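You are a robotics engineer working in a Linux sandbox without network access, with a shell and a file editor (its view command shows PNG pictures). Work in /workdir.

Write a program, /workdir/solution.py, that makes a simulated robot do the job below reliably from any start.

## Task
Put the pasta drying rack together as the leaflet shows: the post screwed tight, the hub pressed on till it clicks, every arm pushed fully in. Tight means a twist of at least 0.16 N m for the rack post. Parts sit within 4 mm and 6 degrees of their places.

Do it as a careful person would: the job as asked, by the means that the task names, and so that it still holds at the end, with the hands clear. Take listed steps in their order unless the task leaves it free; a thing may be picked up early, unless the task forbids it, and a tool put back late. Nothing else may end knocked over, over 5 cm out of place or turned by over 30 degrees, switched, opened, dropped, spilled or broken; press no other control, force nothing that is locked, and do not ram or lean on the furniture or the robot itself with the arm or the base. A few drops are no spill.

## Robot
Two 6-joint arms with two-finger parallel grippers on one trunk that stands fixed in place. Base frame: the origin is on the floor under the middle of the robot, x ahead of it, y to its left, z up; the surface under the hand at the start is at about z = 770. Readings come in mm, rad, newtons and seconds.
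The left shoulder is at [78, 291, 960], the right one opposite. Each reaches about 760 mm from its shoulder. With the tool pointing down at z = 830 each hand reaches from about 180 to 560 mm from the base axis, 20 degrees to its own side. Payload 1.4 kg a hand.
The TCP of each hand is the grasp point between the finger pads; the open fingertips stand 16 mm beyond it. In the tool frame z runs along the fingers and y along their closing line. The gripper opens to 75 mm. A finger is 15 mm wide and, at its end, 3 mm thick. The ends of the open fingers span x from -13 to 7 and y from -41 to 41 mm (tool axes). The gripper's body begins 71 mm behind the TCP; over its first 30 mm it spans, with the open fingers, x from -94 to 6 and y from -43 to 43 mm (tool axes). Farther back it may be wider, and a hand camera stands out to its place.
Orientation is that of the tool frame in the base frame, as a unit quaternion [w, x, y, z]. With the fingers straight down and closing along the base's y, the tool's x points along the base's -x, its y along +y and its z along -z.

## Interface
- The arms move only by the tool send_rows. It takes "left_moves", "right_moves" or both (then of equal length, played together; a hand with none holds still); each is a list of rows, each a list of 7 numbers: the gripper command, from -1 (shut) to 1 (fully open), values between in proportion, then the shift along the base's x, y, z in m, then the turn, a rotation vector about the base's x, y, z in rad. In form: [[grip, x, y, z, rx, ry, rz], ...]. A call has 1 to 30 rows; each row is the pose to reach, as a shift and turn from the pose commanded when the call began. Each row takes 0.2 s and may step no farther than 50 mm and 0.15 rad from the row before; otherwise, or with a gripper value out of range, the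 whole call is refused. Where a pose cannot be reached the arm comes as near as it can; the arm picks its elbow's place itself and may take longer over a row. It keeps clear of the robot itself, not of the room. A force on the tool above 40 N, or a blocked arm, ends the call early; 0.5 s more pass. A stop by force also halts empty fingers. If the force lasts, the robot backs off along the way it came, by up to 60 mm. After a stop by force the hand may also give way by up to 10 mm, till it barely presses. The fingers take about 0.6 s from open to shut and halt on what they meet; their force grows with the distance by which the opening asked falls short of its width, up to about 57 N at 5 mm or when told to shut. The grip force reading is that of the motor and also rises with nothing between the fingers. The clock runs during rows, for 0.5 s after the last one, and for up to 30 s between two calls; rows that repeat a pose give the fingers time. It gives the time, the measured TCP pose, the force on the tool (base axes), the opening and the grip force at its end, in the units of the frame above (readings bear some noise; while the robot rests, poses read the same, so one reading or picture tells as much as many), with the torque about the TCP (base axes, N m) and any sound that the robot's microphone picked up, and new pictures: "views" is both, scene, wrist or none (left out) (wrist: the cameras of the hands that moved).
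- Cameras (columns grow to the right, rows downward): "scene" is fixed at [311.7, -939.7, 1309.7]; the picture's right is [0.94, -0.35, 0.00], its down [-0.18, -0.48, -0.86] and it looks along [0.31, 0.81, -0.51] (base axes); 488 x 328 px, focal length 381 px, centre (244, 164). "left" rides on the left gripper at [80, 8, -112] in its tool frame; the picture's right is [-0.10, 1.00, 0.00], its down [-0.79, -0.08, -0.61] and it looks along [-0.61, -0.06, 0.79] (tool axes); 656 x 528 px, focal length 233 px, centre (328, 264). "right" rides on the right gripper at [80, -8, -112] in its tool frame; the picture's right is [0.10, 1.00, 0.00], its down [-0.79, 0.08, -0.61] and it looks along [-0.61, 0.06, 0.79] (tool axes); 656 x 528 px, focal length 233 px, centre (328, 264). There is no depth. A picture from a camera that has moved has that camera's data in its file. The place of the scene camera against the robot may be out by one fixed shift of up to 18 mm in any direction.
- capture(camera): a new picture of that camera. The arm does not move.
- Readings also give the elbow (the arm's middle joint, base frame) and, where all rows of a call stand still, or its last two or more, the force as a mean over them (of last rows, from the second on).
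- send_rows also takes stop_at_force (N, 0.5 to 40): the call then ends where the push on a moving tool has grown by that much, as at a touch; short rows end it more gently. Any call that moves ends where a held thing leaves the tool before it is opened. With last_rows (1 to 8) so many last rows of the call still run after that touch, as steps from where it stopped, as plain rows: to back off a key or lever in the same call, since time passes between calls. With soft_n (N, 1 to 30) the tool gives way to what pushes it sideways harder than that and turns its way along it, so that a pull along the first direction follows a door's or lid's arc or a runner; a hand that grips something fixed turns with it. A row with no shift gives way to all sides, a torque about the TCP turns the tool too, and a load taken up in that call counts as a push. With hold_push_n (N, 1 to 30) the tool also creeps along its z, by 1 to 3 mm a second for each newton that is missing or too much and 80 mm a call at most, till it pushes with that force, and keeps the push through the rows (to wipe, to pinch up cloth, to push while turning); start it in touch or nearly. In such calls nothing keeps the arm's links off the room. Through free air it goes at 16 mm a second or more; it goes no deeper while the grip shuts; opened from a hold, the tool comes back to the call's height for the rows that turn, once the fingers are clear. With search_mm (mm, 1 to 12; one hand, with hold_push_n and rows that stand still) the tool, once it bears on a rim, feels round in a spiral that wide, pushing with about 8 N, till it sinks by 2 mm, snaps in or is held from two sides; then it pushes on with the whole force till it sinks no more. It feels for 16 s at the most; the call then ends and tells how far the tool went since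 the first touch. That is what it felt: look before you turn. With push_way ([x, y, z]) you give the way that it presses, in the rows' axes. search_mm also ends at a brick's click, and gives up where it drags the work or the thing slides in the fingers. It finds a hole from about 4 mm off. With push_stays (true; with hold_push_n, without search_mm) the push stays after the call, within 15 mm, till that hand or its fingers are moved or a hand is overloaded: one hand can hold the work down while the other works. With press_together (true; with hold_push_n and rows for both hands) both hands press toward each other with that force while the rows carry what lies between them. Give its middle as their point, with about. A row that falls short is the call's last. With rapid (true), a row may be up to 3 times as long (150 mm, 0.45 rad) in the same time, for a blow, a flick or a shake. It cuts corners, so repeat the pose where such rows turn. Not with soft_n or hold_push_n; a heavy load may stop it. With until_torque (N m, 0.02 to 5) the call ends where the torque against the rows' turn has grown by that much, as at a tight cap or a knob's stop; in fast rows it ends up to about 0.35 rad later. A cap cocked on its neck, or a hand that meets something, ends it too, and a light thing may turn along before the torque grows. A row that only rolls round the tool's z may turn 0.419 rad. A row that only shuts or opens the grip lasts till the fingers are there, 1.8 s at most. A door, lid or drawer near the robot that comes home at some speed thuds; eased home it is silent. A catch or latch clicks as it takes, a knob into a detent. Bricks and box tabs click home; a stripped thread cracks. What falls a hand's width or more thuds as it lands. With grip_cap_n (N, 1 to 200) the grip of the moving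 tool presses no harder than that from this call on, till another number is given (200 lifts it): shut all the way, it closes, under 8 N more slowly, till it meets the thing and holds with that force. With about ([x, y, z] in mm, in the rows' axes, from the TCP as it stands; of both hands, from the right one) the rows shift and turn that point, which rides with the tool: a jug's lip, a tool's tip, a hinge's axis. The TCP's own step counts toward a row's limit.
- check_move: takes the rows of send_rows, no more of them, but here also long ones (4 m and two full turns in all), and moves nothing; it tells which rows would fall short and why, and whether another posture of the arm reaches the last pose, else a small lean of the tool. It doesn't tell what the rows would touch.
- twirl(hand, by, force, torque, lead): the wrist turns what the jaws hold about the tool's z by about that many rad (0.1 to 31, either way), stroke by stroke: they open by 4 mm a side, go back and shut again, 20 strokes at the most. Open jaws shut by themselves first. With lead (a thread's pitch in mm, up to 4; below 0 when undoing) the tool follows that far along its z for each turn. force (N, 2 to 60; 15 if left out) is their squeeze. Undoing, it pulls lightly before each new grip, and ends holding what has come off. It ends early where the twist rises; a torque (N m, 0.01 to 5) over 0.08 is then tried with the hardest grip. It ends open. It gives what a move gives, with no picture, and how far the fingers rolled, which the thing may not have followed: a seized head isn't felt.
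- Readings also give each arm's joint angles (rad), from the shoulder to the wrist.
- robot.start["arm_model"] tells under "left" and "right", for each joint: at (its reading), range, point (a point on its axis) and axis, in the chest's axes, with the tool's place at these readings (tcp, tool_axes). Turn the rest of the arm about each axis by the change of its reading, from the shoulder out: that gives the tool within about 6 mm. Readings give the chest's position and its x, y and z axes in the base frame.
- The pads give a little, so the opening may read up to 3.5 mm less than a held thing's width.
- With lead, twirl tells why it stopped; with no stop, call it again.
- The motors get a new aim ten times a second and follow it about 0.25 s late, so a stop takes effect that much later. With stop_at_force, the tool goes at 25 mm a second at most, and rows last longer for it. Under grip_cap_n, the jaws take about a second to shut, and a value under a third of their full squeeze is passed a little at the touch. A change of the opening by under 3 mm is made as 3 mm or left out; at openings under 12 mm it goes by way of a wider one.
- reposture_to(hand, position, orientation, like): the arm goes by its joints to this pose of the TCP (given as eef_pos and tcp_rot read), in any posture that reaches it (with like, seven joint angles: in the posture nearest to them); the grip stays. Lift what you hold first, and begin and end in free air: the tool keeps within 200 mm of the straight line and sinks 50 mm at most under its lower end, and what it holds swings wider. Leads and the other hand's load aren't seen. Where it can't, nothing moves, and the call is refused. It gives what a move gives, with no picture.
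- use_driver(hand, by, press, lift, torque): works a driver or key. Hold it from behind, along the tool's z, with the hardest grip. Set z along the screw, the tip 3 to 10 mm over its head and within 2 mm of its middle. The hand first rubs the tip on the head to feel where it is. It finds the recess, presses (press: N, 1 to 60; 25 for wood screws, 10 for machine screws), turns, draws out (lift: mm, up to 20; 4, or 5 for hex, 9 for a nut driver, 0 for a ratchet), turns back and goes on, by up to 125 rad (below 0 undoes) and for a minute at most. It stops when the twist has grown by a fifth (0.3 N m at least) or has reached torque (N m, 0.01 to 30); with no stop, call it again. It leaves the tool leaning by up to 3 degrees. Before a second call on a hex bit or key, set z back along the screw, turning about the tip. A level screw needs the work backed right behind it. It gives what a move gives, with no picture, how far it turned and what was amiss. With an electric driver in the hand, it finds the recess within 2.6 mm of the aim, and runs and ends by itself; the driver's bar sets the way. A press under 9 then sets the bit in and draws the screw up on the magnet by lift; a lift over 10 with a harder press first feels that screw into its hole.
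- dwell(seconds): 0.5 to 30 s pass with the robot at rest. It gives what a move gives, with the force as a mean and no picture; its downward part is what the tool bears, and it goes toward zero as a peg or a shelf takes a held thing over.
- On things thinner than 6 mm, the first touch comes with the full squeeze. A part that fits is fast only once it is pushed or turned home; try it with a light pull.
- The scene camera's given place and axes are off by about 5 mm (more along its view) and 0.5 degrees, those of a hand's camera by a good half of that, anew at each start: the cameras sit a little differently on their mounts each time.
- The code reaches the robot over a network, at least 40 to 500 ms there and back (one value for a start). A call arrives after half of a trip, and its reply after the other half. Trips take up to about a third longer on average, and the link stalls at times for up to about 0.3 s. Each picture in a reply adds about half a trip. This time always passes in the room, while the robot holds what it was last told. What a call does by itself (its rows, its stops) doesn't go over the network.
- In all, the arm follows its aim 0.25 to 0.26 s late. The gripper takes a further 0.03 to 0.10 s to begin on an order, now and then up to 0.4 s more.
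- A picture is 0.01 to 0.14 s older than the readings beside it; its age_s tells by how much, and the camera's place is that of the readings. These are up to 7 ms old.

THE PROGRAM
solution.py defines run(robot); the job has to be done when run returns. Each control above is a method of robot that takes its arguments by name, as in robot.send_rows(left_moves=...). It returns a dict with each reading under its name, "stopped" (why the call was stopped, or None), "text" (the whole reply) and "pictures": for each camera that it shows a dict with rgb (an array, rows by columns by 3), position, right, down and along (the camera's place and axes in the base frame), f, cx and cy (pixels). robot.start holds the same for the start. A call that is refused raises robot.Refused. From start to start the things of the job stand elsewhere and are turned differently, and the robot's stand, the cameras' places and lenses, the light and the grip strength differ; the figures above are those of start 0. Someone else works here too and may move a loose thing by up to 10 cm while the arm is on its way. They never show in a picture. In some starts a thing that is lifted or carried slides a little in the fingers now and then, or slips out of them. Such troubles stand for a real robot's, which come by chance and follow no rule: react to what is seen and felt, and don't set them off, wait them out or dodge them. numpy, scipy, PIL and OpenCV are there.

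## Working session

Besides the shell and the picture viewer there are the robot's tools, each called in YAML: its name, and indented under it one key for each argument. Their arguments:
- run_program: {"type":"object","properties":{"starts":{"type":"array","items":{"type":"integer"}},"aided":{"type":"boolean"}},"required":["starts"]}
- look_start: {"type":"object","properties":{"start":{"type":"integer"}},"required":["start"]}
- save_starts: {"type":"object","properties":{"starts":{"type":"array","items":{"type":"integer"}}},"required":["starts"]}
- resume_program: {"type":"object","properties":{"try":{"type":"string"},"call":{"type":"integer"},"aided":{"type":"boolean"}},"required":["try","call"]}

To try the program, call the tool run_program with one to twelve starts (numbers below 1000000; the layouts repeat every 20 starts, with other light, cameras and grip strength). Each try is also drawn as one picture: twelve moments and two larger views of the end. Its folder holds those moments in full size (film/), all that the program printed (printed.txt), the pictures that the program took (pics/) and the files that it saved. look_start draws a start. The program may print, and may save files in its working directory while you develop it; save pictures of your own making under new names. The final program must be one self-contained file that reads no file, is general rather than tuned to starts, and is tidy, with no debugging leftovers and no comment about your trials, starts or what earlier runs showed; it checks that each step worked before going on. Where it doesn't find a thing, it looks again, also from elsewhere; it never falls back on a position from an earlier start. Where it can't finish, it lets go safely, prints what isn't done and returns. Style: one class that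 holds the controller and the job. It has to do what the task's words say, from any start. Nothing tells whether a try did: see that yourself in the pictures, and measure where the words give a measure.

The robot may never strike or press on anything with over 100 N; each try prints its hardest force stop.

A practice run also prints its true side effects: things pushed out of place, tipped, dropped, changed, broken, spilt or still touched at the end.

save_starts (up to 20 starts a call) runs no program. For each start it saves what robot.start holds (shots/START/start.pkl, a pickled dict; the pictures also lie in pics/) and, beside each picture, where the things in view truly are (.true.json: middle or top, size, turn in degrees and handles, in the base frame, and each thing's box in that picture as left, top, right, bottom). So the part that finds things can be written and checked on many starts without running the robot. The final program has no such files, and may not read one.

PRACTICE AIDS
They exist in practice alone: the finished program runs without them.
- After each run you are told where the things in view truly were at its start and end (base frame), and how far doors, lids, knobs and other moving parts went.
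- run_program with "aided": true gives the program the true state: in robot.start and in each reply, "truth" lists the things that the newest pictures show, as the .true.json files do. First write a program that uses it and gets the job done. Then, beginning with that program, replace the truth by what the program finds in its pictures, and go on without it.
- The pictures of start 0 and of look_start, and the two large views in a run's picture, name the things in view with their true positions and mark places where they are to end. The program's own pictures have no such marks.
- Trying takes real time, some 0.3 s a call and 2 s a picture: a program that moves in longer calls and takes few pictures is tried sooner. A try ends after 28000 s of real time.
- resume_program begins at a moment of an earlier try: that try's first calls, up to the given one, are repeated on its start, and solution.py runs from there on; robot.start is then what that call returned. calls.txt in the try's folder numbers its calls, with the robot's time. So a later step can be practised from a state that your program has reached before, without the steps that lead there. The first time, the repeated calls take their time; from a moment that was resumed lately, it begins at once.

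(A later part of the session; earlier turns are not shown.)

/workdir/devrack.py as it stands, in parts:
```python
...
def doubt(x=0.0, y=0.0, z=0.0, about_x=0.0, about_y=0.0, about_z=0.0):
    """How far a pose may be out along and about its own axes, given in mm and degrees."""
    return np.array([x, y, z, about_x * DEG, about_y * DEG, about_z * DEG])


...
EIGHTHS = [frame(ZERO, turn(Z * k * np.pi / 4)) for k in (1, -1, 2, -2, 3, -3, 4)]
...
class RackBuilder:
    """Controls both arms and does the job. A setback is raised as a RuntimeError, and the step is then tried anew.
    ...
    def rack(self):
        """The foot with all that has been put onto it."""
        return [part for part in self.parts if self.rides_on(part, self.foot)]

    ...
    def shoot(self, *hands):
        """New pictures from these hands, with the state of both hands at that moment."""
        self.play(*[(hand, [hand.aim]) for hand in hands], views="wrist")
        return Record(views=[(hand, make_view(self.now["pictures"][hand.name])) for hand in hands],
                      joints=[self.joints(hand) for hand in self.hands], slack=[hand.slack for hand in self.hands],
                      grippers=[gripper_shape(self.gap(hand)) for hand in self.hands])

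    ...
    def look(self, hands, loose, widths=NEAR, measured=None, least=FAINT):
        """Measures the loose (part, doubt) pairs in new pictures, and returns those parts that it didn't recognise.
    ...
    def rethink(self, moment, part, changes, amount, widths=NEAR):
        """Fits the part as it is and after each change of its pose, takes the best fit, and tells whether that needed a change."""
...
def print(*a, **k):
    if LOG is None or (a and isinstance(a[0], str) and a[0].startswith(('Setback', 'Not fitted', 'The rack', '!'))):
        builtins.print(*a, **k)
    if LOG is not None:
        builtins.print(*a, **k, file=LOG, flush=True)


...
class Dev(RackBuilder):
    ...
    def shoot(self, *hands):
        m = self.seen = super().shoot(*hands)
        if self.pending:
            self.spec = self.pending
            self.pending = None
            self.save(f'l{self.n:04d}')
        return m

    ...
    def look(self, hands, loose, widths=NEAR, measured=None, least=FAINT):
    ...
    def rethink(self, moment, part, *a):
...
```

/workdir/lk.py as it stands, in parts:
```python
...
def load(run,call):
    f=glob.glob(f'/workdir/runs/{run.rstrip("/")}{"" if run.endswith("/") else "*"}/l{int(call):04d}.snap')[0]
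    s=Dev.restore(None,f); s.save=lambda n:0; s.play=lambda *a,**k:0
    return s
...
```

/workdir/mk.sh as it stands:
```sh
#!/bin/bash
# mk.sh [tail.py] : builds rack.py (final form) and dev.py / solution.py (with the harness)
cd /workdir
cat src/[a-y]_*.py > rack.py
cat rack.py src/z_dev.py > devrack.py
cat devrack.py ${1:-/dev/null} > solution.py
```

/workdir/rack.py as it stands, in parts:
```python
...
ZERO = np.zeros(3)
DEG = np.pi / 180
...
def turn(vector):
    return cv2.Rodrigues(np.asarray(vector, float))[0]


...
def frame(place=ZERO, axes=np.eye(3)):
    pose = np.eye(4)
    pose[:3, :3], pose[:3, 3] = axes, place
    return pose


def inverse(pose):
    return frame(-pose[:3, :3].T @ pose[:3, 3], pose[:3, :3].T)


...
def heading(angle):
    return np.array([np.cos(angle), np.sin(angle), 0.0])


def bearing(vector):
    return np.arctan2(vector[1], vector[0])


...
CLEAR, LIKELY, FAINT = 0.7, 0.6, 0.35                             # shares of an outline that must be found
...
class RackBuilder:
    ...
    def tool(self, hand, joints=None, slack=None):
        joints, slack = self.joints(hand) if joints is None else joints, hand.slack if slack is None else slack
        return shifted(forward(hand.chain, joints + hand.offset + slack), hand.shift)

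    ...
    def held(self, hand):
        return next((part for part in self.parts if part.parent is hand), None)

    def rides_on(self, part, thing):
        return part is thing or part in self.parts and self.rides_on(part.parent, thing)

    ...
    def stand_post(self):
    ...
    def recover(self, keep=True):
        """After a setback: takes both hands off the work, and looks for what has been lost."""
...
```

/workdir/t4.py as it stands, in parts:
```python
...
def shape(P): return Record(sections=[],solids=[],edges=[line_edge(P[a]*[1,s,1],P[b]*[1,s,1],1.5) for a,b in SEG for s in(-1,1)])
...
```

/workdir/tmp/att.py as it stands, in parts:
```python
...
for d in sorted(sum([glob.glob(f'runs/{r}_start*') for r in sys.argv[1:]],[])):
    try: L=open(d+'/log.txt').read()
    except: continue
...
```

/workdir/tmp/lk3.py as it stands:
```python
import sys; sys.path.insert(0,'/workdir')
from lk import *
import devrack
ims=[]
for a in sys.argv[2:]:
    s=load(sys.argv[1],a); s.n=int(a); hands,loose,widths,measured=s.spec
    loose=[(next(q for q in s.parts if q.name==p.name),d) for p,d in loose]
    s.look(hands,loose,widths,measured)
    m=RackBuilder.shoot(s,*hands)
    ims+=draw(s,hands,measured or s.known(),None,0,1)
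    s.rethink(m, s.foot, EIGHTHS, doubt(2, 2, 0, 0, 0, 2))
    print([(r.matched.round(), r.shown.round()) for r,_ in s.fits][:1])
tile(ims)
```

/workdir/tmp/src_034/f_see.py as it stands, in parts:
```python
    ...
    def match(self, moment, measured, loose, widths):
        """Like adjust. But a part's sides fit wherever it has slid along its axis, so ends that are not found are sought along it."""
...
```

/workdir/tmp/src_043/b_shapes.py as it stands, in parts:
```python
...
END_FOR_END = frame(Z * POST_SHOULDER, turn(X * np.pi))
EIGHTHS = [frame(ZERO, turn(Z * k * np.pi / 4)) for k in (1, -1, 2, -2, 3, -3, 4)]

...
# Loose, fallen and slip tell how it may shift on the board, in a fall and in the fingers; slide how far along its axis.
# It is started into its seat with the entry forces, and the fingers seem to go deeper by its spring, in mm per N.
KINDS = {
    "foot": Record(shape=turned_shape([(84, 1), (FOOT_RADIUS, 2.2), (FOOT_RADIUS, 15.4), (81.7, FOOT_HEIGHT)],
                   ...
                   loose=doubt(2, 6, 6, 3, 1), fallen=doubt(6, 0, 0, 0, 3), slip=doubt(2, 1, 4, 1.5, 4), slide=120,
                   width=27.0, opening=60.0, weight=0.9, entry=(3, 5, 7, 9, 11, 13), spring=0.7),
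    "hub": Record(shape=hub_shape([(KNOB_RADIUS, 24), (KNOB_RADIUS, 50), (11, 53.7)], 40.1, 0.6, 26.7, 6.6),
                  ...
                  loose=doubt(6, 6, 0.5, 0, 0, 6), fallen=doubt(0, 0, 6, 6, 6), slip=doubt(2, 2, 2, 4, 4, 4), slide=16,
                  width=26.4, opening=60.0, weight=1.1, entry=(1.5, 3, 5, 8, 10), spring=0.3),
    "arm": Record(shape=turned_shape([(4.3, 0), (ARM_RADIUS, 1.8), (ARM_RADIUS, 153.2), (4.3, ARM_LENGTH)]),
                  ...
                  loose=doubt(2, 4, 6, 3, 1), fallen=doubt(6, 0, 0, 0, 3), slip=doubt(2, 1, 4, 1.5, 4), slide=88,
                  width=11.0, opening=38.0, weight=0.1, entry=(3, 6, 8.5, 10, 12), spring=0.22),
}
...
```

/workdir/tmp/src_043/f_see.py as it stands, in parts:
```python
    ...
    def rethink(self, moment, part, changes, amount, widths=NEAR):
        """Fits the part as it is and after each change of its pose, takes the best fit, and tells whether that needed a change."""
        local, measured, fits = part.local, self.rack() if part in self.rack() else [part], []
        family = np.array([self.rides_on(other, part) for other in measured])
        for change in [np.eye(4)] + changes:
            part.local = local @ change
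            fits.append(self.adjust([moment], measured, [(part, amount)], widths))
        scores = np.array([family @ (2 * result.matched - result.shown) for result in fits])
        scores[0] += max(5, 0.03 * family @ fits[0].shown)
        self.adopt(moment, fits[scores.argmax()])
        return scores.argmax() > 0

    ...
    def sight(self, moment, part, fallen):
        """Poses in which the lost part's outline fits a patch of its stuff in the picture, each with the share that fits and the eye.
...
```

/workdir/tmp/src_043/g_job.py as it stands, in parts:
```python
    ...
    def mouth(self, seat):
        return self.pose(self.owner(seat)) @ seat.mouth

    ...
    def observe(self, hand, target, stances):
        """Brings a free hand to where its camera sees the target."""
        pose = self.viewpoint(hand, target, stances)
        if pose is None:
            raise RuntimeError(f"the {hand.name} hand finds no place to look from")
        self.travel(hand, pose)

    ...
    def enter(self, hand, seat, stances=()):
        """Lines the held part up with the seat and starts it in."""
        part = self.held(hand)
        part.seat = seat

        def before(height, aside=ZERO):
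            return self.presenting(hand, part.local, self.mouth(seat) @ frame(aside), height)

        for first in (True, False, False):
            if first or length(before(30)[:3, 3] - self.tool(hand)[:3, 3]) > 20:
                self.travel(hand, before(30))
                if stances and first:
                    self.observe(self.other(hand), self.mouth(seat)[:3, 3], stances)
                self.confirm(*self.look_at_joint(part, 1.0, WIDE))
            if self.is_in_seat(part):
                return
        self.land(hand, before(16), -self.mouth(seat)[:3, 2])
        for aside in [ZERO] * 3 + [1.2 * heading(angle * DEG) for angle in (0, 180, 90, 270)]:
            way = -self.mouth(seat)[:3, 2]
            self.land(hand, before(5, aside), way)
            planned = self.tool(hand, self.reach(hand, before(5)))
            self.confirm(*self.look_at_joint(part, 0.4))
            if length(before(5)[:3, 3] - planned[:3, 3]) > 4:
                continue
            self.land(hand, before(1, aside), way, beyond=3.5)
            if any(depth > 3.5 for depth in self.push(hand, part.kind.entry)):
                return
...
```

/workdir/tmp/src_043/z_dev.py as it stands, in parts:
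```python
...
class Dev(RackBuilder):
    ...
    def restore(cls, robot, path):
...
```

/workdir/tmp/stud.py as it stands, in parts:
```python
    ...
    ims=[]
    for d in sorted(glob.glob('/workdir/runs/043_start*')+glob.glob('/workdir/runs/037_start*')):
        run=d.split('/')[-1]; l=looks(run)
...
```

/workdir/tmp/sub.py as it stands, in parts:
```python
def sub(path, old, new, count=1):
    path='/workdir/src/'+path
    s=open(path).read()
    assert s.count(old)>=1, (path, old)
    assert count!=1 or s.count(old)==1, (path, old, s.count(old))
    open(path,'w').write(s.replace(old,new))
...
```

View /workdir/tmp/a.png

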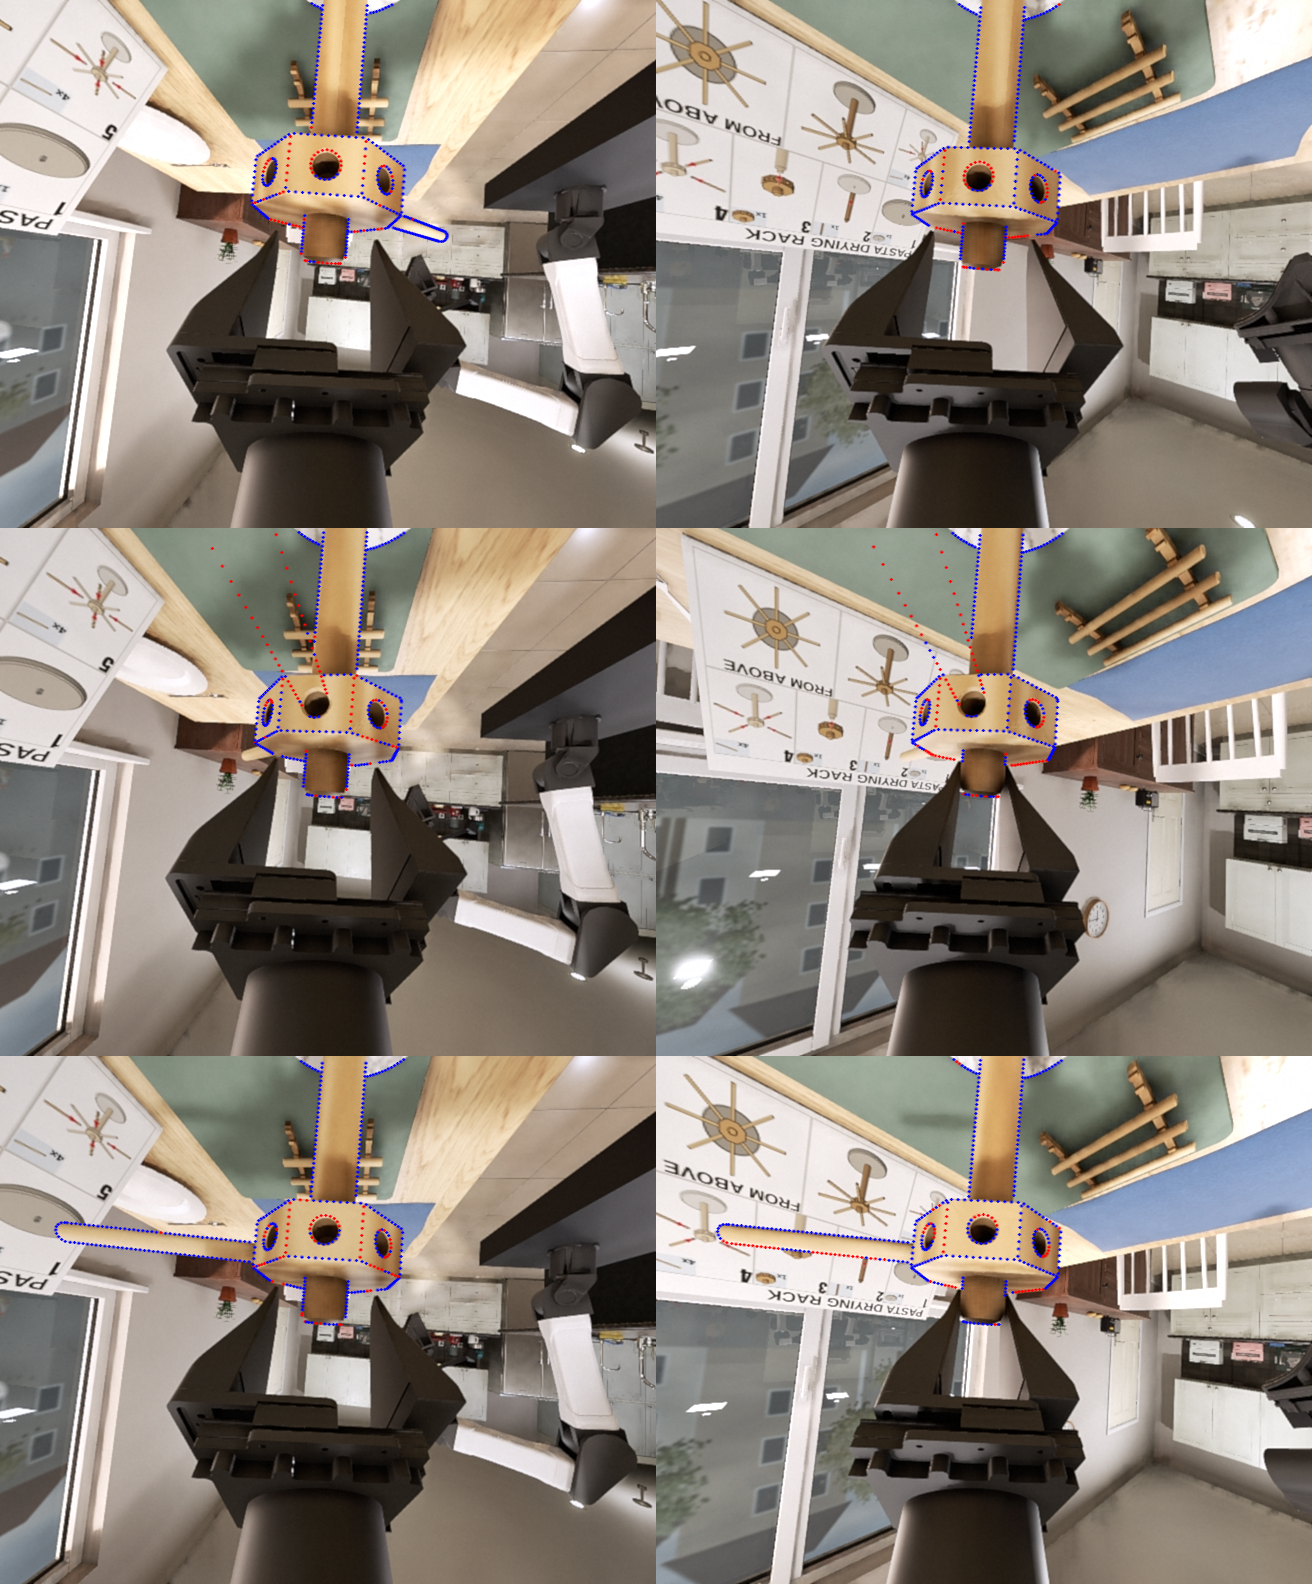

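```bash
cd /workdir && cat > tmp/eig.py <<'E'
import sys,re,glob,pickle; sys.path.insert(0,'/workdir')
from lk import *
import devrack
devrack.print=lambda *a,**k:0
out=[]
for d in sorted(glob.glob('/workdir/runs/043_start*'))[int(sys.argv[1])::2]:
    run=d.split('/')[-1]; L=open(d+'/log.txt').read().splitlines(); last=None
    for l in L:
        m=re.match(r'  \[(\d+)\] look [lr] .*?  foot',l)
        if m: last=int(m[1])
        if 'mistaken foot' in l:
            s=load(run+'/',last); hands,loose,widths,measured=s.spec
            fitted=[a for a in s.arms if a.parent is s.hub]
            if not fitted: continue
            s.n=last; RackBuilder.look(s,hands,loose,widths,measured)
            m=RackBuilder.shoot(s,*hands)
            s.rethink(m, s.foot, EIGHTHS, doubt(2, 2, 0, 0, 0, 2))
            idx=[s.rack().index(a) for a in fitted]
            out.append((run,last,np.array([[r.matched[idx],r.shown[idx]] for r,_ in s.fits])))
pickle.dump(out,open(f'tmp/eig{sys.argv[1]}.pkl','wb'))
E
(OMP_NUM_THREADS=1 python3 tmp/eig.py 0 & OMP_NUM_THREADS=1 python3 tmp/eig.py 1; wait) 2>&1 | tail -5
python3 - <<'E'
import pickle,numpy as np
D=pickle.load(open('/workdir/tmp/eig0.pkl','rb'))+pickle.load(open('/workdir/tmp/eig1.pkl','rb'))
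print(len(D))
for run,c,a in D:
    if a.shape[2]<=2: print(run[-2:],c,a.shape[2],' '.join(f'{m.sum():.0f}/{s.sum():.0f}' for m,s in a))
E
```

```text
87
53 252 1 0/0 2/36 2/25 10/92 15/91 1/47 10/51 2/38
53 292 2 90/91 7/61 19/77 11/93 94/131 4/84 14/100 20/133
55 269 1 0/0 6/34 6/26 10/93 15/91 1/48 8/52 3/40
55 311 2 66/93 3/67 17/71 15/81 68/130 12/98 21/102 14/119
57 279 1 0/0 2/41 1/20 5/79 14/91 1/46 12/53 4/41
57 324 2 69/92 20/60 19/79 8/92 72/132 15/77 17/96 11/132
59 303 1 0/0 3/41 2/21 13/86 13/91 2/50 32/54 4/41
59 313 1 7/41 26/56 8/50 18/90 15/81 18/18 11/50 0/0
59 321 1 63/91 1/26 10/52 0/0 2/40 3/37 4/50 13/92
59 363 2 41/41 27/101 9/68 24/173 24/173 10/68 26/100 41/41
65 273 1 3/3 6/49 1/19 11/77 17/89 13/46 11/52 5/36
65 317 2 60/90 4/62 15/76 12/92 61/126 0/80 12/94 19/128
67 248 1 0/0 6/40 2/21 7/93 11/91 2/52 15/54 1/43
67 292 2 85/91 4/62 20/72 6/89 92/135 6/96 19/106 11/135
54 402 1 0/0 7/31 10/30 10/86 15/92 1/44 13/50 5/37
54 446 2 67/91 10/61 14/78 7/82 73/127 10/75 12/92 14/118
56 366 1 0/0 3/40 3/23 10/83 20/90 6/46 6/50 3/37
56 406 2 62/91 19/60 14/80 8/93 65/131 13/80 10/100 18/133
58 249 1 0/0 5/33 2/27 9/93 19/91 7/48 15/54 3/43
58 292 2 90/92 9/61 22/82 10/93 96/134 6/82 13/104 18/135
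63 260 1 0/0 4/38 3/26 17/85 14/90 0/46 16/52 5/37
63 300 2 88/92 6/61 20/78 10/93 96/130 0/77 15/96 19/130
66 260 1 0/0 2/36 8/25 12/93 15/91 0/48 8/50 13/40
66 305 2 88/91 3/59 13/75 9/93 91/131 1/80 14/96 10/133
69 267 1 0/0 3/38 9/25 10/91 25/90 8/48 13/52 3/39
69 311 2 89/90 6/64 17/82 13/92 92/128 1/82 12/100 16/130
```

```bash
cd /workdir && python3 - <<'E'
import pickle,numpy as np
D=pickle.load(open('/workdir/tmp/eig0.pkl','rb'))+pickle.load(open('/workdir/tmp/eig1.pkl','rb'))
D=[d for d in D if d[:2]!=('043_start59',313)]
K=np.array([0,1,-1,2,-2,3,-3,4])
for L,b0,b1 in ((.5,2.5,.015),(.6,2.5,.015),(.6,4,.02),(.6,4,.03),(.65,4,.02)):
    fp=[];miss=[];mar=[]
    for run,c,a in D:
        m,s=a[:,0].sum(1),a[:,1].sum(1); n=a.shape[2]
        for start in (0,1,2):
            sc=m-L*s; sc[start]+=max(b0,b1*s[start]); k=sc.argmax()
            ok = k==0 or (start and ((n in(2,6) and K[k]==4) or (n==4 and K[k]%2==0) or n==8))
            if not ok: (miss if start else fp).append((run[-2:],c,n,start,int(K[k])))
    print(L,b0,b1,'false',fp,'missed',miss)
E
grep -h "mistaken post" runs/043_start*/log.txt runs/037_start*/log.txt | sed 's/.*mistaken post//' | tr '\n' ' '; echo; grep -h "home?" runs/043_start*/log.txt | sed 's/.*\[/[/' | python3 -c "
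import sys,numpy as np
v=np.array([eval(l) for l in sys.stdin]); d=v[:,0]-v[:,1:].max(1); print(len(d),np.sort(d)[:20].round(2), np.sort(v[:,0])[:20])"
```

```text
0.5 2.5 0.015 false [('59', 303, 1, 0, -3), ('65', 450, 5, 0, 4)] missed [('59', 303, 1, 1, -3), ('59', 303, 1, 2, -3), ('65', 450, 5, 1, 4), ('65', 450, 5, 2, 4)]
0.6 2.5 0.015 false [('65', 450, 5, 0, 4)] missed [('65', 450, 5, 1, 4), ('65', 450, 5, 2, 4)]
0.6 4 0.02 false [('65', 450, 5, 0, 4)] missed [('65', 450, 5, 1, 4), ('65', 450, 5, 2, 4)]
0.6 4 0.03 false [('65', 450, 5, 0, 4)] missed [('65', 450, 5, 1, 4), ('65', 450, 5, 2, 4)]
0.65 4 0.02 false [('65', 450, 5, 0, 4)] missed [('65', 450, 5, 1, 4), ('65', 450, 5, 2, 4)]
 False [128, 101]  False [132, 105]  False [137, 102]  False [138, 121]  False [139, 125]  False [142, 119]  False [131, 96]  False [136, 103]  False [136, 102]  False [135, 121]  False [134, 106]  False [121, 89]  False [137, 113] 
193 [-0.25 -0.04 -0.03 -0.02 -0.02 -0.02 -0.02 -0.02 -0.02 -0.02 -0.02 -0.01
 -0.01 -0.01 -0.01 -0.01 -0.01 -0.01 -0.01 -0.01] [0.62 0.68 0.71 0.72 0.73 0.74 0.75 0.76 0.77 0.77 0.78 0.81 0.81 0.81
 0.81 0.82 0.82 0.82 0.82 0.83]
```

```bash
cd /workdir && python3 - <<'E'
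import pickle,numpy as np
D=pickle.load(open('/workdir/tmp/eig0.pkl','rb'))+pickle.load(open('/workdir/tmp/eig1.pkl','rb'))
rows=[]
for run,c,a in D:
    m,s=a[:,0].sum(1),a[:,1].sum(1); sc=m-.6*s; n=a.shape[2]
    if n in (1,3,5,7): rows.append((round(sc[0]-sc[1:].max(),1),run[-2:],c,n,' '.join(f'{x:.0f}/{y:.0f}' for x,y in zip(m,s))))
for r in sorted(rows)[:14]: print(r)
print([ (a[0].round(),a[7].round()) for run,c,a in D if (run[-2:],c)==('65',450)])
E
python3 tmp/lk3.py 043_start65 450; grep -h "\[45[0-9]\]" runs/043_start65/log.txt | cut -c1-150
```

```text
(np.float64(-24.9), '59', 313, 1, '7/41 26/56 8/50 18/90 15/81 18/18 11/50 0/0')
(np.float64(-10.1), '65', 450, 5, '158/198 92/269 104/274 148/246 165/248 85/246 101/262 145/159')
(np.float64(0.4), '59', 303, 1, '0/0 3/41 2/21 13/86 13/91 2/50 32/54 4/41')
(np.float64(2.0), '55', 448, 5, '153/197 89/268 76/267 134/253 145/253 83/249 81/253 130/162')
(np.float64(5.0), '66', 440, 5, '157/188 91/261 90/263 133/242 152/245 78/242 85/253 131/153')
(np.float64(5.4), '53', 421, 5, '163/206 94/273 117/278 139/250 151/253 91/246 99/266 132/163')
(np.float64(5.6), '69', 267, 1, '0/0 3/38 9/25 10/91 25/90 8/48 13/52 3/39')
(np.float64(7.2), '66', 260, 1, '0/0 2/36 8/25 12/93 15/91 0/48 8/50 13/40')
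(np.float64(8.3), '54', 402, 1, '0/0 7/31 10/30 10/86 15/92 1/44 13/50 5/37')
(np.float64(8.4), '59', 321, 1, '63/91 1/26 10/52 0/0 2/40 3/37 4/50 13/92')
(np.float64(9.2), '56', 540, 5, '164/204 97/266 101/268 133/247 146/245 86/241 93/260 129/161')
(np.float64(9.8), '58', 524, 7, '199/267 211/333 212/310 202/356 222/322 159/315 216/312 175/277')
(np.float64(10.3), '55', 269, 1, '0/0 6/34 6/26 10/93 15/91 1/48 8/52 3/40')
(np.float64(10.4), '67', 248, 1, '0/0 6/40 2/21 7/93 11/91 2/52 15/54 1/43')
[(array([[26., 40., 38., 37., 17.],
       [48., 40., 38., 50., 21.]]), array([[40.,  0., 42., 21., 43.],
       [40.,  0., 48., 21., 50.]]))]
  [450] look l x4  foot:0.03 e0/5 [-1 -3.4 0 0 0 6.1] slack [0.5] 
  [450] mistaken foot False [224, 30, 58, 133, 164, 32, 7, 216]
[(array([5, 29, 103, 26, 40, 38, 37, 17]), array([5, 29, 135, 48, 40, 38, 50, 21]))]
  [450] look l x4  foot:0.03 e0/5 [-1 -3.4 0 0 0 6.1] slack [0.5] 
  [451] mistaken foot False [219, 29, 69, 131, 171, 29, 11, 213]
  [454] look r x1  arm 2:0.88 e12/15 [0.2 0.1 1.5 -0.4 0.4 0] slack [0.0] 
  [455] land r [-0.5 1.5 -2.5]
  [456] look r x1  arm 2:0.75 e6/16 [0 0 -0.4 0.1 0 0] slack [0.1] 
  [457] land r [-0.9 -0.9 0]
```

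View /workdir/tmp/a.png

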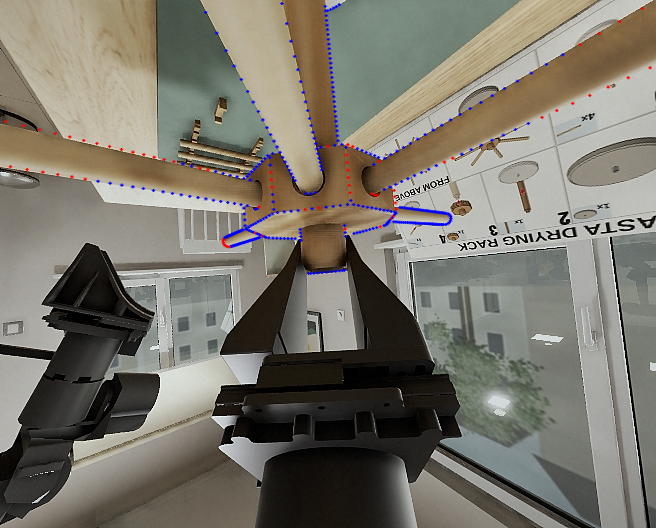

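```bash
cd /workdir && python3 - <<'E'
import pickle,numpy as np
D=pickle.load(open('/workdir/tmp/eig0.pkl','rb'))+pickle.load(open('/workdir/tmp/eig1.pkl','rb'))
D=[d for d in D if d[:2]!=('043_start59',313)]
K=np.array([0,1,-1,2,-2,3,-3,4])
for L,b0,b1 in ((.5,2.5,.015),(.5,4,.02),(.6,2.5,.015),(.6,4,.02)):
    mar={s:[] for s in range(5)}
    for run,c,a in D:
        m,s=a[:,0].sum(1),a[:,1].sum(1); n=a.shape[2]
        same=lambda k: k==0 or (n in(2,6) and K[k]==4) or (n==4 and K[k]%2==0) or n==8
        for start in range(5):
            cand=[k for k in range(8) if abs((K[k]-K[start]+4)%8-4)<=2]
            sc=m-L*s; sc[start]+=max(b0,b1*s[start])
            good=max(sc[k] for k in cand if (same(k) and (start or k==0))); bad=max(sc[k] for k in cand if not (same(k) and (start or k==0)))
            mar[start].append((round(good-bad,1),n))
    print(L,b0,b1)
    for s in mar: print('  ',K[s],[(float(a),b) for a,b in sorted(mar[s])[:7]])
E
```

```text
0.5 2.5 0.015
   0 [(0.5, 4), (0.5, 4), (1.5, 4), (1.5, 4), (1.5, 4), (1.5, 4), (2.1, 4)]
   1 [(3.1, 1), (4.7, 1), (5.3, 1), (7.6, 1), (8.3, 1), (8.5, 7), (8.6, 1)]
   -1 [(-5.0, 1), (0.6, 1), (2.2, 1), (2.8, 1), (3.9, 7), (5.1, 1), (5.8, 1)]
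   2 [(-6.3, 5), (5.5, 5), (7.0, 1), (8.3, 1), (8.5, 5), (9.7, 5), (10.6, 1)]
   -2 [(-6.3, 5), (-5.0, 1), (-0.3, 7), (3.1, 1), (4.7, 1), (5.3, 1), (5.3, 6)]
0.5 4 0.02
   0 [(2.0, 4), (2.0, 4), (3.0, 4), (3.0, 4), (3.0, 4), (3.0, 4), (3.6, 4)]
   1 [(3.1, 1), (4.3, 1), (4.7, 1), (6.6, 1), (7.5, 1), (8.3, 1), (8.5, 7)]
   -1 [(-5.0, 1), (-0.9, 1), (0.7, 1), (1.3, 1), (2.3, 7), (3.6, 1), (4.3, 1)]
   2 [(-6.3, 5), (5.5, 5), (7.0, 1), (8.3, 1), (8.5, 5), (9.7, 5), (10.6, 1)]
   -2 [(-6.3, 5), (-5.0, 1), (-1.9, 7), (3.1, 1), (4.0, 6), (4.5, 6), (4.7, 1)]
0.6 2.5 0.015
   0 [(0.5, 4), (0.5, 4), (1.5, 4), (1.5, 4), (1.5, 4), (1.5, 4), (2.1, 4)]
   1 [(5.6, 1), (7.2, 1), (8.3, 1), (8.4, 1), (10.3, 1), (10.4, 1), (10.6, 1)]
   -1 [(0.4, 1), (3.1, 1), (4.7, 1), (5.1, 6), (5.7, 6), (5.8, 1), (7.8, 1)]
   2 [(-10.1, 5), (2.0, 5), (5.0, 5), (5.4, 5), (5.9, 1), (9.2, 5), (10.8, 5)]
   -2 [(-10.1, 5), (0.4, 1), (1.4, 6), (2.0, 5), (2.1, 6), (4.5, 6), (4.6, 6)]
0.6 4 0.02
   0 [(2.0, 4), (2.0, 4), (3.0, 4), (3.0, 4), (3.0, 4), (3.0, 4), (3.6, 4)]
   1 [(5.6, 1), (7.2, 1), (7.3, 1), (8.4, 1), (10.0, 1), (10.4, 1), (10.6, 1)]
   -1 [(0.4, 1), (1.6, 1), (3.2, 1), (4.3, 1), (5.1, 6), (5.7, 6), (6.3, 1)]
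   2 [(-10.1, 5), (2.0, 5), (4.4, 1), (5.0, 5), (5.4, 5), (9.2, 5), (10.8, 5)]
   -2 [(-10.1, 5), (0.1, 6), (0.4, 1), (0.9, 6), (2.0, 5), (3.3, 6), (3.4, 6)]
```

```bash
cd /workdir && grep -B8 -A22 "Setback: stopped" runs/043_start56/log.txt | cut -c1-170; echo; grep -B5 -A14 "Setback: stopped" runs/043_start63/log.txt | cut -c1-170; cat tmp/sl.py; for s in 69 65 59 57 63 67 66 55 53 54 56 58; do python3 tmp/sl.py runs/043_start$s/log.txt | tail -1 | cut -c1-200; done
```

```text
  [289] look l x1  arm 5:0.86 e13/15 [-0.1 -0.1 0.6 -0.2 -0.2 0] slack [0.0] 
  [290] land l [-1.8 0.7 -6.1]
  [291] land l [0.5 0 0.2]
  [292] look l x1  arm 5:0.09 e4/15 [0.1 0.2 0.1 0 0.1 0] slack [0.2] 
  [293] land l [-0.3 -0.3 -0.4]
  [296] look l x1  arm 5:0.81 e13/13 [0.2 0.1 0.1 -0.2 -0.3 0] slack [0.0] 
!  [297] t=747.2 send_rows stopped in row 3 (left hand): the held thing left  ['stopped in row 3 (left hand): the held thing left the tool; the commanded pose is now th
    ['fit_arm:1606', 'enter:1339', 'travel:855', 'follow:811', 'play:777'] call 298
Setback: stopped in row 3 (left hand): the held thing left the tool; the commanded pose is now the measured one.
  [306] look r x1  foot:0.22 e10/83 [-1.1 0.1 0 0 0 -0.2] slack [0.4] 
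  [307] look r x47  arm 5:0.46 e3/7 [0 0 0 0 0 0] AT [0 0 -14.5] tilt [0 0] slack [0.4] LOST
  [310] stock f:497,-59,790 p:497,-59,904 h:497,-59,1019 a:521,154,794 a:521,199,794 a:522,244,793 a:521,-388,797 a:513,112,804 a:522,-435,792 a:524,-482,787 a:523,-526,7
== fit_arm call 311 t 787.0 rack [496.54 -58.93 780.03]
  [314] look r x1  foot:0.20 e13/32 [-0.5 -0.7 0 0 0 -0.1] slack [0.1] 
  [317] look r x1  foot:0.36 e0/20 [0.8 0.1 0 0 0 0] slack [0.1] 
  [318] land r [-0.6 -2.2 -5.4]
  [319] land r [-0.1 0 -0.4]
  [322] mistaken foot False [175, 179, 170, 176, 175, 172, 176, 179]
  [324] look l x48  arm 5:0.06 e2/15 [5.9 2.7 -4.1 -1.5 2.8 0] slack [0.2] 
  [325] land l [0.5 -0.2 -1.4]
  [326] look l x1  arm 5:0.44 e0/15 [0.2 0.2 0 -0.1 0.2 0] slack [0.4] 
  [327] land l [-1.4 0.2 0.8]
  [330] look l x1  arm 5:0.85 e13/13 [0.8 0.4 -2 -0.1 0.9 0] slack [0.0] 
  [332] look lr x1  arm 5:0.49 e17/20 [0.3 0.2 -1.1 0 0.1 0] AT [4 -2.6 32] tilt [-0.5 0.1] foot:0.28 e18/98 [0.4 0.3 0 0 0 0.1] slack [0.3, 0.1] 
  [333] land l [-1.8 2.3 -6.5]
  [334] land l [0 -1.4 1.4]
  [335] look lr x1  arm 5:0.57 e13/14 [0 0 0.4 0 -0.1 0] AT [-1.2 2 4.6] tilt [-0.2 -0.1] foot:0.24 e20/112 [-0.2 0.2 0 0 0 -0.1] slack [0.3, 0.1] 
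  [336] land l [0.3 0.3 -0.2]
  [338] push 3:2.9 6:7.0
  [342] push 10:16.6 10:21.3 10:21.2 11:21.2
  [344] look lr x1  arm 5:0.80 e13/18 [0 0 0.4 0 -0.2 0] AT [-0.7 0.3 -20.8] tilt [0.2 -0.5] foot:0.06 e10/127 [0.1 0.1 0 0 0 -0.1] slack [0.4, 0.1] 

  [142] land r [-0.5 -0.3 -2.2]
  [143] look r x1  hub:0.06 e7/137 [-0.2 0.4 0 0 0 -0.1] slack [0.3] 
  [144] land r [0.5 0.3 2.9]
!  [146] t=417.9 send_rows stopped in row 6 (right hand): the held thing left ['stopped in row 6 (right hand): the held thing left the tool; the commanded pose is now t
    ['seat_hub:1520', 'carrier:1472', 'fetch:1168', 'move:820', 'follow:811', 'play:777'] call 147
Setback: stopped in row 6 (right hand): the held thing left the tool; the commanded pose is now the measured one.
  [152] stock f:494,-150,791 p:494,-150,904 h:512,26,803 a:520,199,794 a:520,244,794 a:520,109,794 a:520,154,794 a:521,-390,796 a:521,-435,795 a:526,-485,785 a:524,-531,7
== seat_hub call 153 t 443.9 rack [494.05 -149.79 780.75]
  [155] look r x1  hub:0.11 e23/155 [-3 1.1 -0.1 0 0 0.1] slack [0.4] 
  [156] land r [-0.3 0.4 1.2]
  [157] look r x1  hub:0.07 e18/151 [-0.4 0.8 0 0 0 -0.2] slack [0.3] 
  [158] land r [0.3 0.8 0.4]
  [161] look r x1  hub:0.71 e121/142 [-0.1 0.7 0.1 0.3 -0.5 0.3] slack [0.0] 
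  [164] look lr x1  hub:0.61 e177/228 [0.4 0.2 -0.5 0.1 0.2 0] AT [-1.9 1.6 23.3] tilt [0.2 -1.2] foot:0.25 e53/124 [0.7 -1.6 0 0 0 0] slack [0.3, 0.1] 
  [165] land r [0.8 1 -2.2]
  [166] land r [0.3 -0.5 -1.1]
  [167] look lr x1  hub:0.59 e174/223 [0 0 0 0 0 0.1] AT [-1.4 -0.5 3.4] tilt [0 0.1] foot:0.12 e42/124 [0.2 -0.1 0 0 0 0] slack [0.3, 0.3] 
  [168] land r [0.2 -0.6 0.6]
  [169] push 1.5:5.7
  [179] t=500.1 send_rows None ['heard: snap']
import sys,re,numpy as np
for f in sys.argv[1:]:
    L=open(f).read().split('\n'); o=[]
    for a,b in zip(L,L[1:]):
        m=re.search(r'stroke (.) (-?\d+)->(-?\d+) got (-?\d+)',a); n=re.search(r'x(\d+) +foot:\S+ \S+ \[(\S+) (\S+) \S+ \S+ \S+ (\S+)\]',b)
        if m and n and int(m[2])-int(m[4])>40: o.append((float(n[4]),np.hypot(float(n[2]),float(n[3]))))
    o=np.array(o); print(f,len(o),'slips',np.sort(o[:,0]).round().astype(int).tolist()[::max(1,len(o)//30)],'mean shift',o[:,1].mean().round(1),'left tool',sum('left the tool' in l and l.startswith('Setback') for l in L))
runs/043_start69/log.txt 25 slips [0, 0, 0, 0, 0, 0, 0, 0, 0, 0, 0, 0, 0, 0, 0, 0, 0, 0, 0, 1, 1, 1, 1, 2, 5] mean shift 3.3 left tool 0
runs/043_start65/log.txt 23 slips [0, 0, 0, 0, 0, 0, 0, 0, 0, 0, 0, 0, 0, 0, 0, 0, 0, 0, 1, 1, 1, 1, 8] mean shift 1.8 left tool 0
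runs/043_start59/log.txt 26 slips [0, 0, 0, 0, 0, 0, 0, 0, 0, 0, 0, 0, 0, 0, 0, 0, 0, 0, 0, 0, 1, 1, 4, 6, 9, 11] mean shift 2.5 left tool 1
runs/043_start57/log.txt 24 slips [0, 0, 0, 0, 0, 0, 0, 0, 0, 0, 0, 0, 0, 0, 0, 0, 0, 0, 0, 1, 1, 4, 5, 12] mean shift 4.1 left tool 0
runs/043_start63/log.txt 23 slips [0, 0, 0, 0, 0, 0, 0, 0, 0, 0, 0, 0, 0, 0, 0, 0, 0, 0, 0, 0, 4, 12, 13] mean shift 2.7 left tool 1
runs/043_start67/log.txt 22 slips [0, 0, 0, 0, 0, 0, 0, 0, 0, 0, 0, 0, 0, 0, 0, 0, 1, 3, 4, 6, 7, 18] mean shift 3.4 left tool 0
runs/043_start66/log.txt 22 slips [0, 0, 0, 0, 0, 0, 0, 0, 0, 0, 0, 0, 0, 0, 0, 1, 1, 1, 2, 2, 2, 8] mean shift 3.8 left tool 0
runs/043_start55/log.txt 24 slips [0, 0, 0, 0, 0, 0, 0, 0, 0, 0, 0, 0, 0, 0, 0, 0, 1, 1, 1, 1, 2, 5, 8, 9] mean shift 3.2 left tool 0
runs/043_start53/log.txt 22 slips [0, 0, 0, 0, 0, 0, 0, 0, 0, 0, 0, 0, 0, 0, 0, 0, 0, 0, 1, 1, 1, 12] mean shift 3.7 left tool 0
runs/043_start54/log.txt 22 slips [0, 0, 0, 0, 0, 0, 0, 0, 0, 0, 0, 0, 0, 0, 0, 0, 0, 0, 0, 1, 1, 2] mean shift 3.5 left tool 0
runs/043_start56/log.txt 22 slips [0, 0, 0, 0, 0, 0, 0, 0, 0, 0, 0, 0, 0, 0, 0, 0, 0, 1, 1, 2, 13, 14] mean shift 3.0 left tool 1
runs/043_start58/log.txt 22 slips [0, 0, 0, 0, 0, 0, 0, 0, 0, 0, 0, 0, 0, 0, 0, 0, 1, 1, 1, 3, 6, 11] mean shift 3.8 left tool 0
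```

```bash
cd /workdir && python3 - <<'E'
import sys; sys.path.insert(0,'/workdir/tmp')
from sub import *
sub('b_shapes.py','EIGHTHS = [frame(ZERO, turn(Z * k * np.pi / 4)) for k in (1, -1, 2, -2, 3, -3, 4)]','EIGHTHS = [frame(ZERO, turn(Z * k * np.pi / 4)) for k in (1, -1, 2, -2)]')
sub('f_see.py','''takes the best fit, and tells whether that needed a change."""
''','''takes the best fit, and tells whether that needed a change.

        How the foot is turned shows only in the arms.
        """
''')
sub('f_see.py','family = np.array([self.rides_on(other, part) for other in measured])','telling = np.array([other in self.arms if part is self.foot else other is part for other in measured])')
sub('f_see.py','''        scores = np.array([family @ (2 * result.matched - result.shown) for result in fits])
        scores[0] += max(5, 0.03 * family @ fits[0].shown)
''','''        scores = np.array([telling @ (result.matched - LIKELY * result.shown) for result in fits])
        scores[0] += max(3, 0.02 * telling @ fits[0].shown)
''')
sub('b_shapes.py','# It is started into its seat with the entry forces, and the fingers seem to go deeper by its spring, in mm per N.',
 '# It is started into its seat with the entry forces, and the fingers seem to go deeper by its spring, in mm per N.\n# Where it misses the seat, it is tried again a stride farther aside.')
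sub('b_shapes.py','entry=(3, 5, 7, 9, 11, 13), spring=0.7)','entry=(3, 5, 7, 9, 11, 13), spring=0.7, stride=2.4)')
sub('b_shapes.py','entry=(1.5, 3, 5, 8, 10), spring=0.3)','entry=(1.5, 3, 5, 8, 10), spring=0.3, stride=1.2)')
sub('b_shapes.py','entry=(3, 6, 8.5, 10, 12), spring=0.22)','entry=(3, 6, 8.5, 10, 12), spring=0.22, stride=1.0)')
sub('g_job.py','''        """Lines the held part up with the seat and starts it in."""
        part = self.held(hand)
''','''        """Lines the held part up with the seat and starts it in.

        The other hand's camera is least sure along its line of sight, so further tries go mostly along that.
        """
        part, other = self.held(hand), self.other(hand)
''')
sub('g_job.py','self.observe(self.other(hand), self.mouth(seat)[:3, 3], stances)','self.observe(other, self.mouth(seat)[:3, 3], stances)')
sub('g_job.py','''        for aside in [ZERO] * 3 + [1.2 * heading(angle * DEG) for angle in (0, 180, 90, 270)]:
''','''        sight = turn(Z * bearing((inverse(self.mouth(seat)) @ self.tool(other) @ other.mount)[:3, 3]))
        for aside in part.kind.stride * np.array([ZERO, ZERO, X, -X, 2 * X, -2 * X, Y, -Y]) @ sight.T:
''')
E
grep -n "mistaken" src/z_dev.py; cat tmp/t_r.py; ./mk.sh tmp/t_full.py && python3 mock.py | grep -v "^  \[" | tail -3
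```

```text
136:            print(('!' if out else '') + f'  [{self.n}] mistaken {part.name} {out}', [round(float(np.sum(2 * r.matched - r.shown))) for r, _ in self.fits])
MOST_SETBACKS = 3
KNOB_HOLD.lift = 7.5
def run(robot):
    to_file()
    s = Dev.restore(robot, SNAP)
    for a in s.arms:
        if a.fast: s.assume_straight(a, ARM_DEPTH)
    s.run()
== inspect call 520 t 1018.6 rack [489 -52 779]
The rack is put together.
sim 1036.8000000000031 pics 180 calls 528 cpu 14.659314632415771
```

```bash
cd /workdir && sed -i 's/round(float(np.sum(2 \* r.matched - r.shown)))/round(float(np.sum(r.matched - LIKELY * r.shown)))/' src/z_dev.py && cat > tmp/t_p.py <<'E'
import glob
def run(robot):
    s = Dev.restore(robot, SNAP)
    for _ in range(2):
        try:
            s.stand_post()
            print('in')
            break
        except RuntimeError as e:
            print(e); s.recover()
E
(echo "SNAP='/workdir/runs/043_start54/c0016_stand_post.snap'"; cat tmp/t_p.py) > tmp/t_x.py && ./mk.sh tmp/t_x.py
```

```text
(no output)
```

resume_program:
  try: "043_start54"
  call: 16

```text
start 54: the program ran to its end; ended at 138 s after 58 calls; force stops 0; side effects: none; picture: runs/044_start54/film.png
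truly, at the start (base frame, mm): rack arm middle [520.0, 109.0, 793.0], turned -90.0 degrees; rack arm middle [520.0, -391.0, 793.0], turned -90.0 degrees; rack arm middle [520.0, 154.0, 793.0], turned -90.0 degrees; rack arm middle [520.0, -436.0, 793.0], turned -90.0 degrees; rack arm middle [520.0, 199.0, 793.0], turned -90.0 degrees; rack arm middle [520.0, -481.0, 793.0], turned -90.0 degrees; rack arm middle [520.0, 244.0, 793.0], turned -90.0 degrees; rack arm middle [520.0, -526.0, 793.0], turned -90.0 degrees; rack post middle [553.0, -327.0, 801.0], turned -90.0 degrees; rack hub middle [510.0, 32.0, 806.0], turned -90.0 degrees; tea towel middle [514.0, 450.0, 771.0], its own corners [[719.0, 292.0, 771.0], [721.0, 593.0, 771.0], [318.0, 602.0, 771.0], [316.0, 300.0, 771.0]], 100% lying open
truly, at the end (base frame, mm): rack arm middle [520.0, -391.0, 793.0], turned -90.0 degrees; rack arm middle [520.0, -436.0, 793.0], turned -90.0 degrees; rack arm middle [520.0, -481.0, 793.0], turned -90.0 degrees; rack arm middle [520.0, -526.0, 793.0], turned -90.0 degrees; rack post middle [638.0, -140.0, 912.0], turned -66.0 degrees; rack hub middle [510.0, 32.0, 806.0], turned -90.0 degrees; pasta rack foot middle [638.0, -140.0, 796.0], turned -90.0 degrees; green work board middle [570.0, -140.0, 783.0], turned -90.0 degrees; pasta rack leaflet middle [892.0, -114.0, 903.0], turned -86.0 degrees; fork middle [945.0, -380.0, 773.0], turned -177.0 degrees; pepper mill top middle [1072.0, -158.0, 914.0], turned to -0.0 degrees (shut 0.0, open 360.0); pepper mill middle [1072.0, -158.0, 830.0], turned 89.0 degrees; tomato ketchup bottle middle [1070.0, -250.0, 868.0], turned 0.0 degrees
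truly, parts that move: pepper mill top turns from 0 (shut) to 360 (open) degrees: -0 at the start, -0 to -0 on the way, -0 at the end
  [19] look r x1  post:0.94 e14/14 [-0.3 -1 0.1 -0.3 0.1 0] slack [0.1] 
  [20] mistaken post False [51, 34]
  [21] land r [-1.4 1.6 -6.2]
  [22] land r [1 -0.9 1.2]
  [23] look r x1  post:0.05 e6/11 [0 0.5 -0.1 0 -0.1 0] slack [0.2] 
  [24] land r [2.2 -0.7 5.5]
  [25] land r [-2.2 0.4 -1.5]
  [28] look r x1  post:0.90 e11/11 [-0.1 0.3 0.5 0.2 -0.4 0] slack [0.0] 
  [31] look lr x1  post:0.68 e11/20 [1 0.2 -0.1 0 -0.1 0] AT [0.6 -5.3 27.1] tilt [0.4 0.2] foot:0.05 e5/128 [0.7 1.1 0 0 0 0] slack [0.3, 0.4] 
  [32] land r [-0.7 1.2 -0.3]
  [33] land r [-0.4 0.5 -0.4]
  [34] look lr x1  post:0.63 e11/21 [0.1 0 0 0 0.1 0] AT [-0.1 0.3 4.6] tilt [0 -0.3] foot:0.04 e6/173 [0 0.1 0 0 0 0] slack [0.3, 0.5] 
  [35] land r [-0.2 -0.3 -0.2]
!  [40] t=86.0 send_rows stopped in row 2 (right hand): the arm was blocked ['stopped in row 2 (right hand): the arm was blocked; the commanded pose is now the measur
  [41] push 3:2.0 5:1.6 7:1.4 9:1.2 11:2.6
  [44] land r [-0.4 -0.7 -0.4]
  [45] look lr x63  post:0.64 e11/21 [0.1 0 0 0 0 0] AT [-0.6 -0.7 4.3] tilt [0.1 0] foot:0.04 e5/176 [0.2 0.1 0 0 0 0] slack [0.3, 0.5] 
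  [46] land r [0.5 0.1 0.9]
!  [51] t=104.3 send_rows stopped in row 2 (right hand): the arm was blocked ['stopped in row 2 (right hand): the arm was blocked; the commanded pose is now the measur
  [52] push 3:1.8 5:1.6 7:1.4 9:1.4 11:2.8
  [55] land r [-0.9 0.2 -1.2]
  [56] look lr x1  post:0.63 e11/21 [0.2 0 0 -0.1 0.3 0] AT [-2.6 2.3 4.2] tilt [0.6 0] foot:0.05 e7/177 [0.1 0 0 0 0 0] slack [0.3, 0.6] 
  [57] land r [1.6 -0.2 0.2]
!  [62] t=120.7 send_rows stopped in row 2 (right hand): the arm was blocked ['stopped in row 2 (right hand): the arm was blocked; the commanded pose is now the measur
  [63] push 3:1.4 5:1.0 7:0.7 9:0.8 11:2.2
  [66] land r [0.8 -0.8 -0.2]
  [67] look lr x1  post:0.67 e11/20 [0.2 0 0 0 0.2 0] AT [2 -3 4.9] tilt [-0.2 0] foot:0.07 e12/172 [0 0.1 0 0 0 0] slack [0.3, 0.5] 
  [68] land r [0.3 -1.1 0]
  [71] push 3:2.1 5:2.5 7:8.7
  [73] look lr x1  post:0.63 e11/20 [0.3 0.1 0 0 -0.5 0] AT [-0.5 -0.6 -10] tilt [0 0] foot:0.10 e18/190 [0.4 0 0 0 0 0] slack [0.3, 0.2] 
in
```

```bash
cd /workdir && for d in runs/03[47]_start* runs/043_start*; do awk '/== screw_post/{print FILENAME, p, a; exit} /push/{p=$NF} /look lr/{match($0,/AT \[[^]]*\]/); a=substr($0,RSTART,RLENGTH)}' $d/log.txt; done 2>/dev/null | sed 's/runs.//; s/.log.txt//' | column -c 200; grep -h -A3 "push 1.5" runs/043_start*/log.txt | grep push | cut -c1-150
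```

```text
  [159] push 1.5:6.6
  [170] push 6:12.7 8:13.0 10:12.9 12:12.8 14:12.8 16:12.9 18:13.2 20:14.3 22:14.6 24:15.4 26:18.7
  [308] push 1.5:4.3
  [319] push 6:9.2 8:12.6 10:12.9 12:12.7 14:12.8 16:13.1 18:13.2 20:14.8 22:14.7 24:14.8 26:17.4
  [173] push 1.5:4.5
  [184] push 6:8.7 8:13.2 10:13.6 12:13.8 14:13.7 16:13.9 18:14.2 20:14.8 22:16.0 24:16.5 26:17.6
  [232] push 1.5:2.1 3:2.1 5:1.7 8:11.9
  [242] push 6:13.0 8:12.9 10:12.8 12:12.7 14:12.4 16:12.2 18:12.5 20:12.4 22:14.4 24:16.3
  [181] push 1.5:4.8
  [191] push 6:10.0 8:12.0 10:11.8 12:11.6 14:11.2 16:11.3 18:11.5 20:11.1 22:12.3 24:14.8
  [164] push 1.5:7.1
  [174] push 6:12.7 8:12.7 10:12.6 12:12.4 14:12.2 16:12.3 18:12.2 20:12.2 22:12.9 24:14.6
  [209] push 1.5:5.6
  [219] push 6:11.6 8:11.9 10:11.5 12:11.2 14:10.8 16:10.7 18:10.7 20:12.4 22:12.1 24:14.3
  [169] push 1.5:5.7
  [179] push 6:12.6 8:13.1 10:13.0 12:12.7 14:12.7 16:12.7 18:12.8 20:13.0 22:12.7 24:15.1
  [174] push 1.5:1.4 3:1.4 5:1.0 8:0.4 10:0.1
  [180] push 1.5:5.8
  [190] push 6:11.5 8:11.9 10:11.4 12:11.2 14:10.8 16:10.6 18:11.1 20:12.3 22:12.2 24:13.0
  [173] push 1.5:2.5 3:8.4
  [184] push 6:12.9 8:13.0 10:13.0 12:12.9 14:12.7 16:13.0 18:13.2 20:13.3 22:13.2 24:14.6 26:16.7
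  [161] push 1.5:5.9
  [172] push 6:12.2 8:13.5 10:13.6 12:13.8 14:14.1 16:14.1 18:14.4 20:14.9 22:14.7 24:16.4 26:17.4
  [180] push 1.5:5.0
  [191] push 6:11.1 8:11.6 10:11.2 12:11.0 14:10.6 16:10.8 18:10.8 20:11.6 22:15.5 24:16.2 26:16.7bash: column: command not found
```

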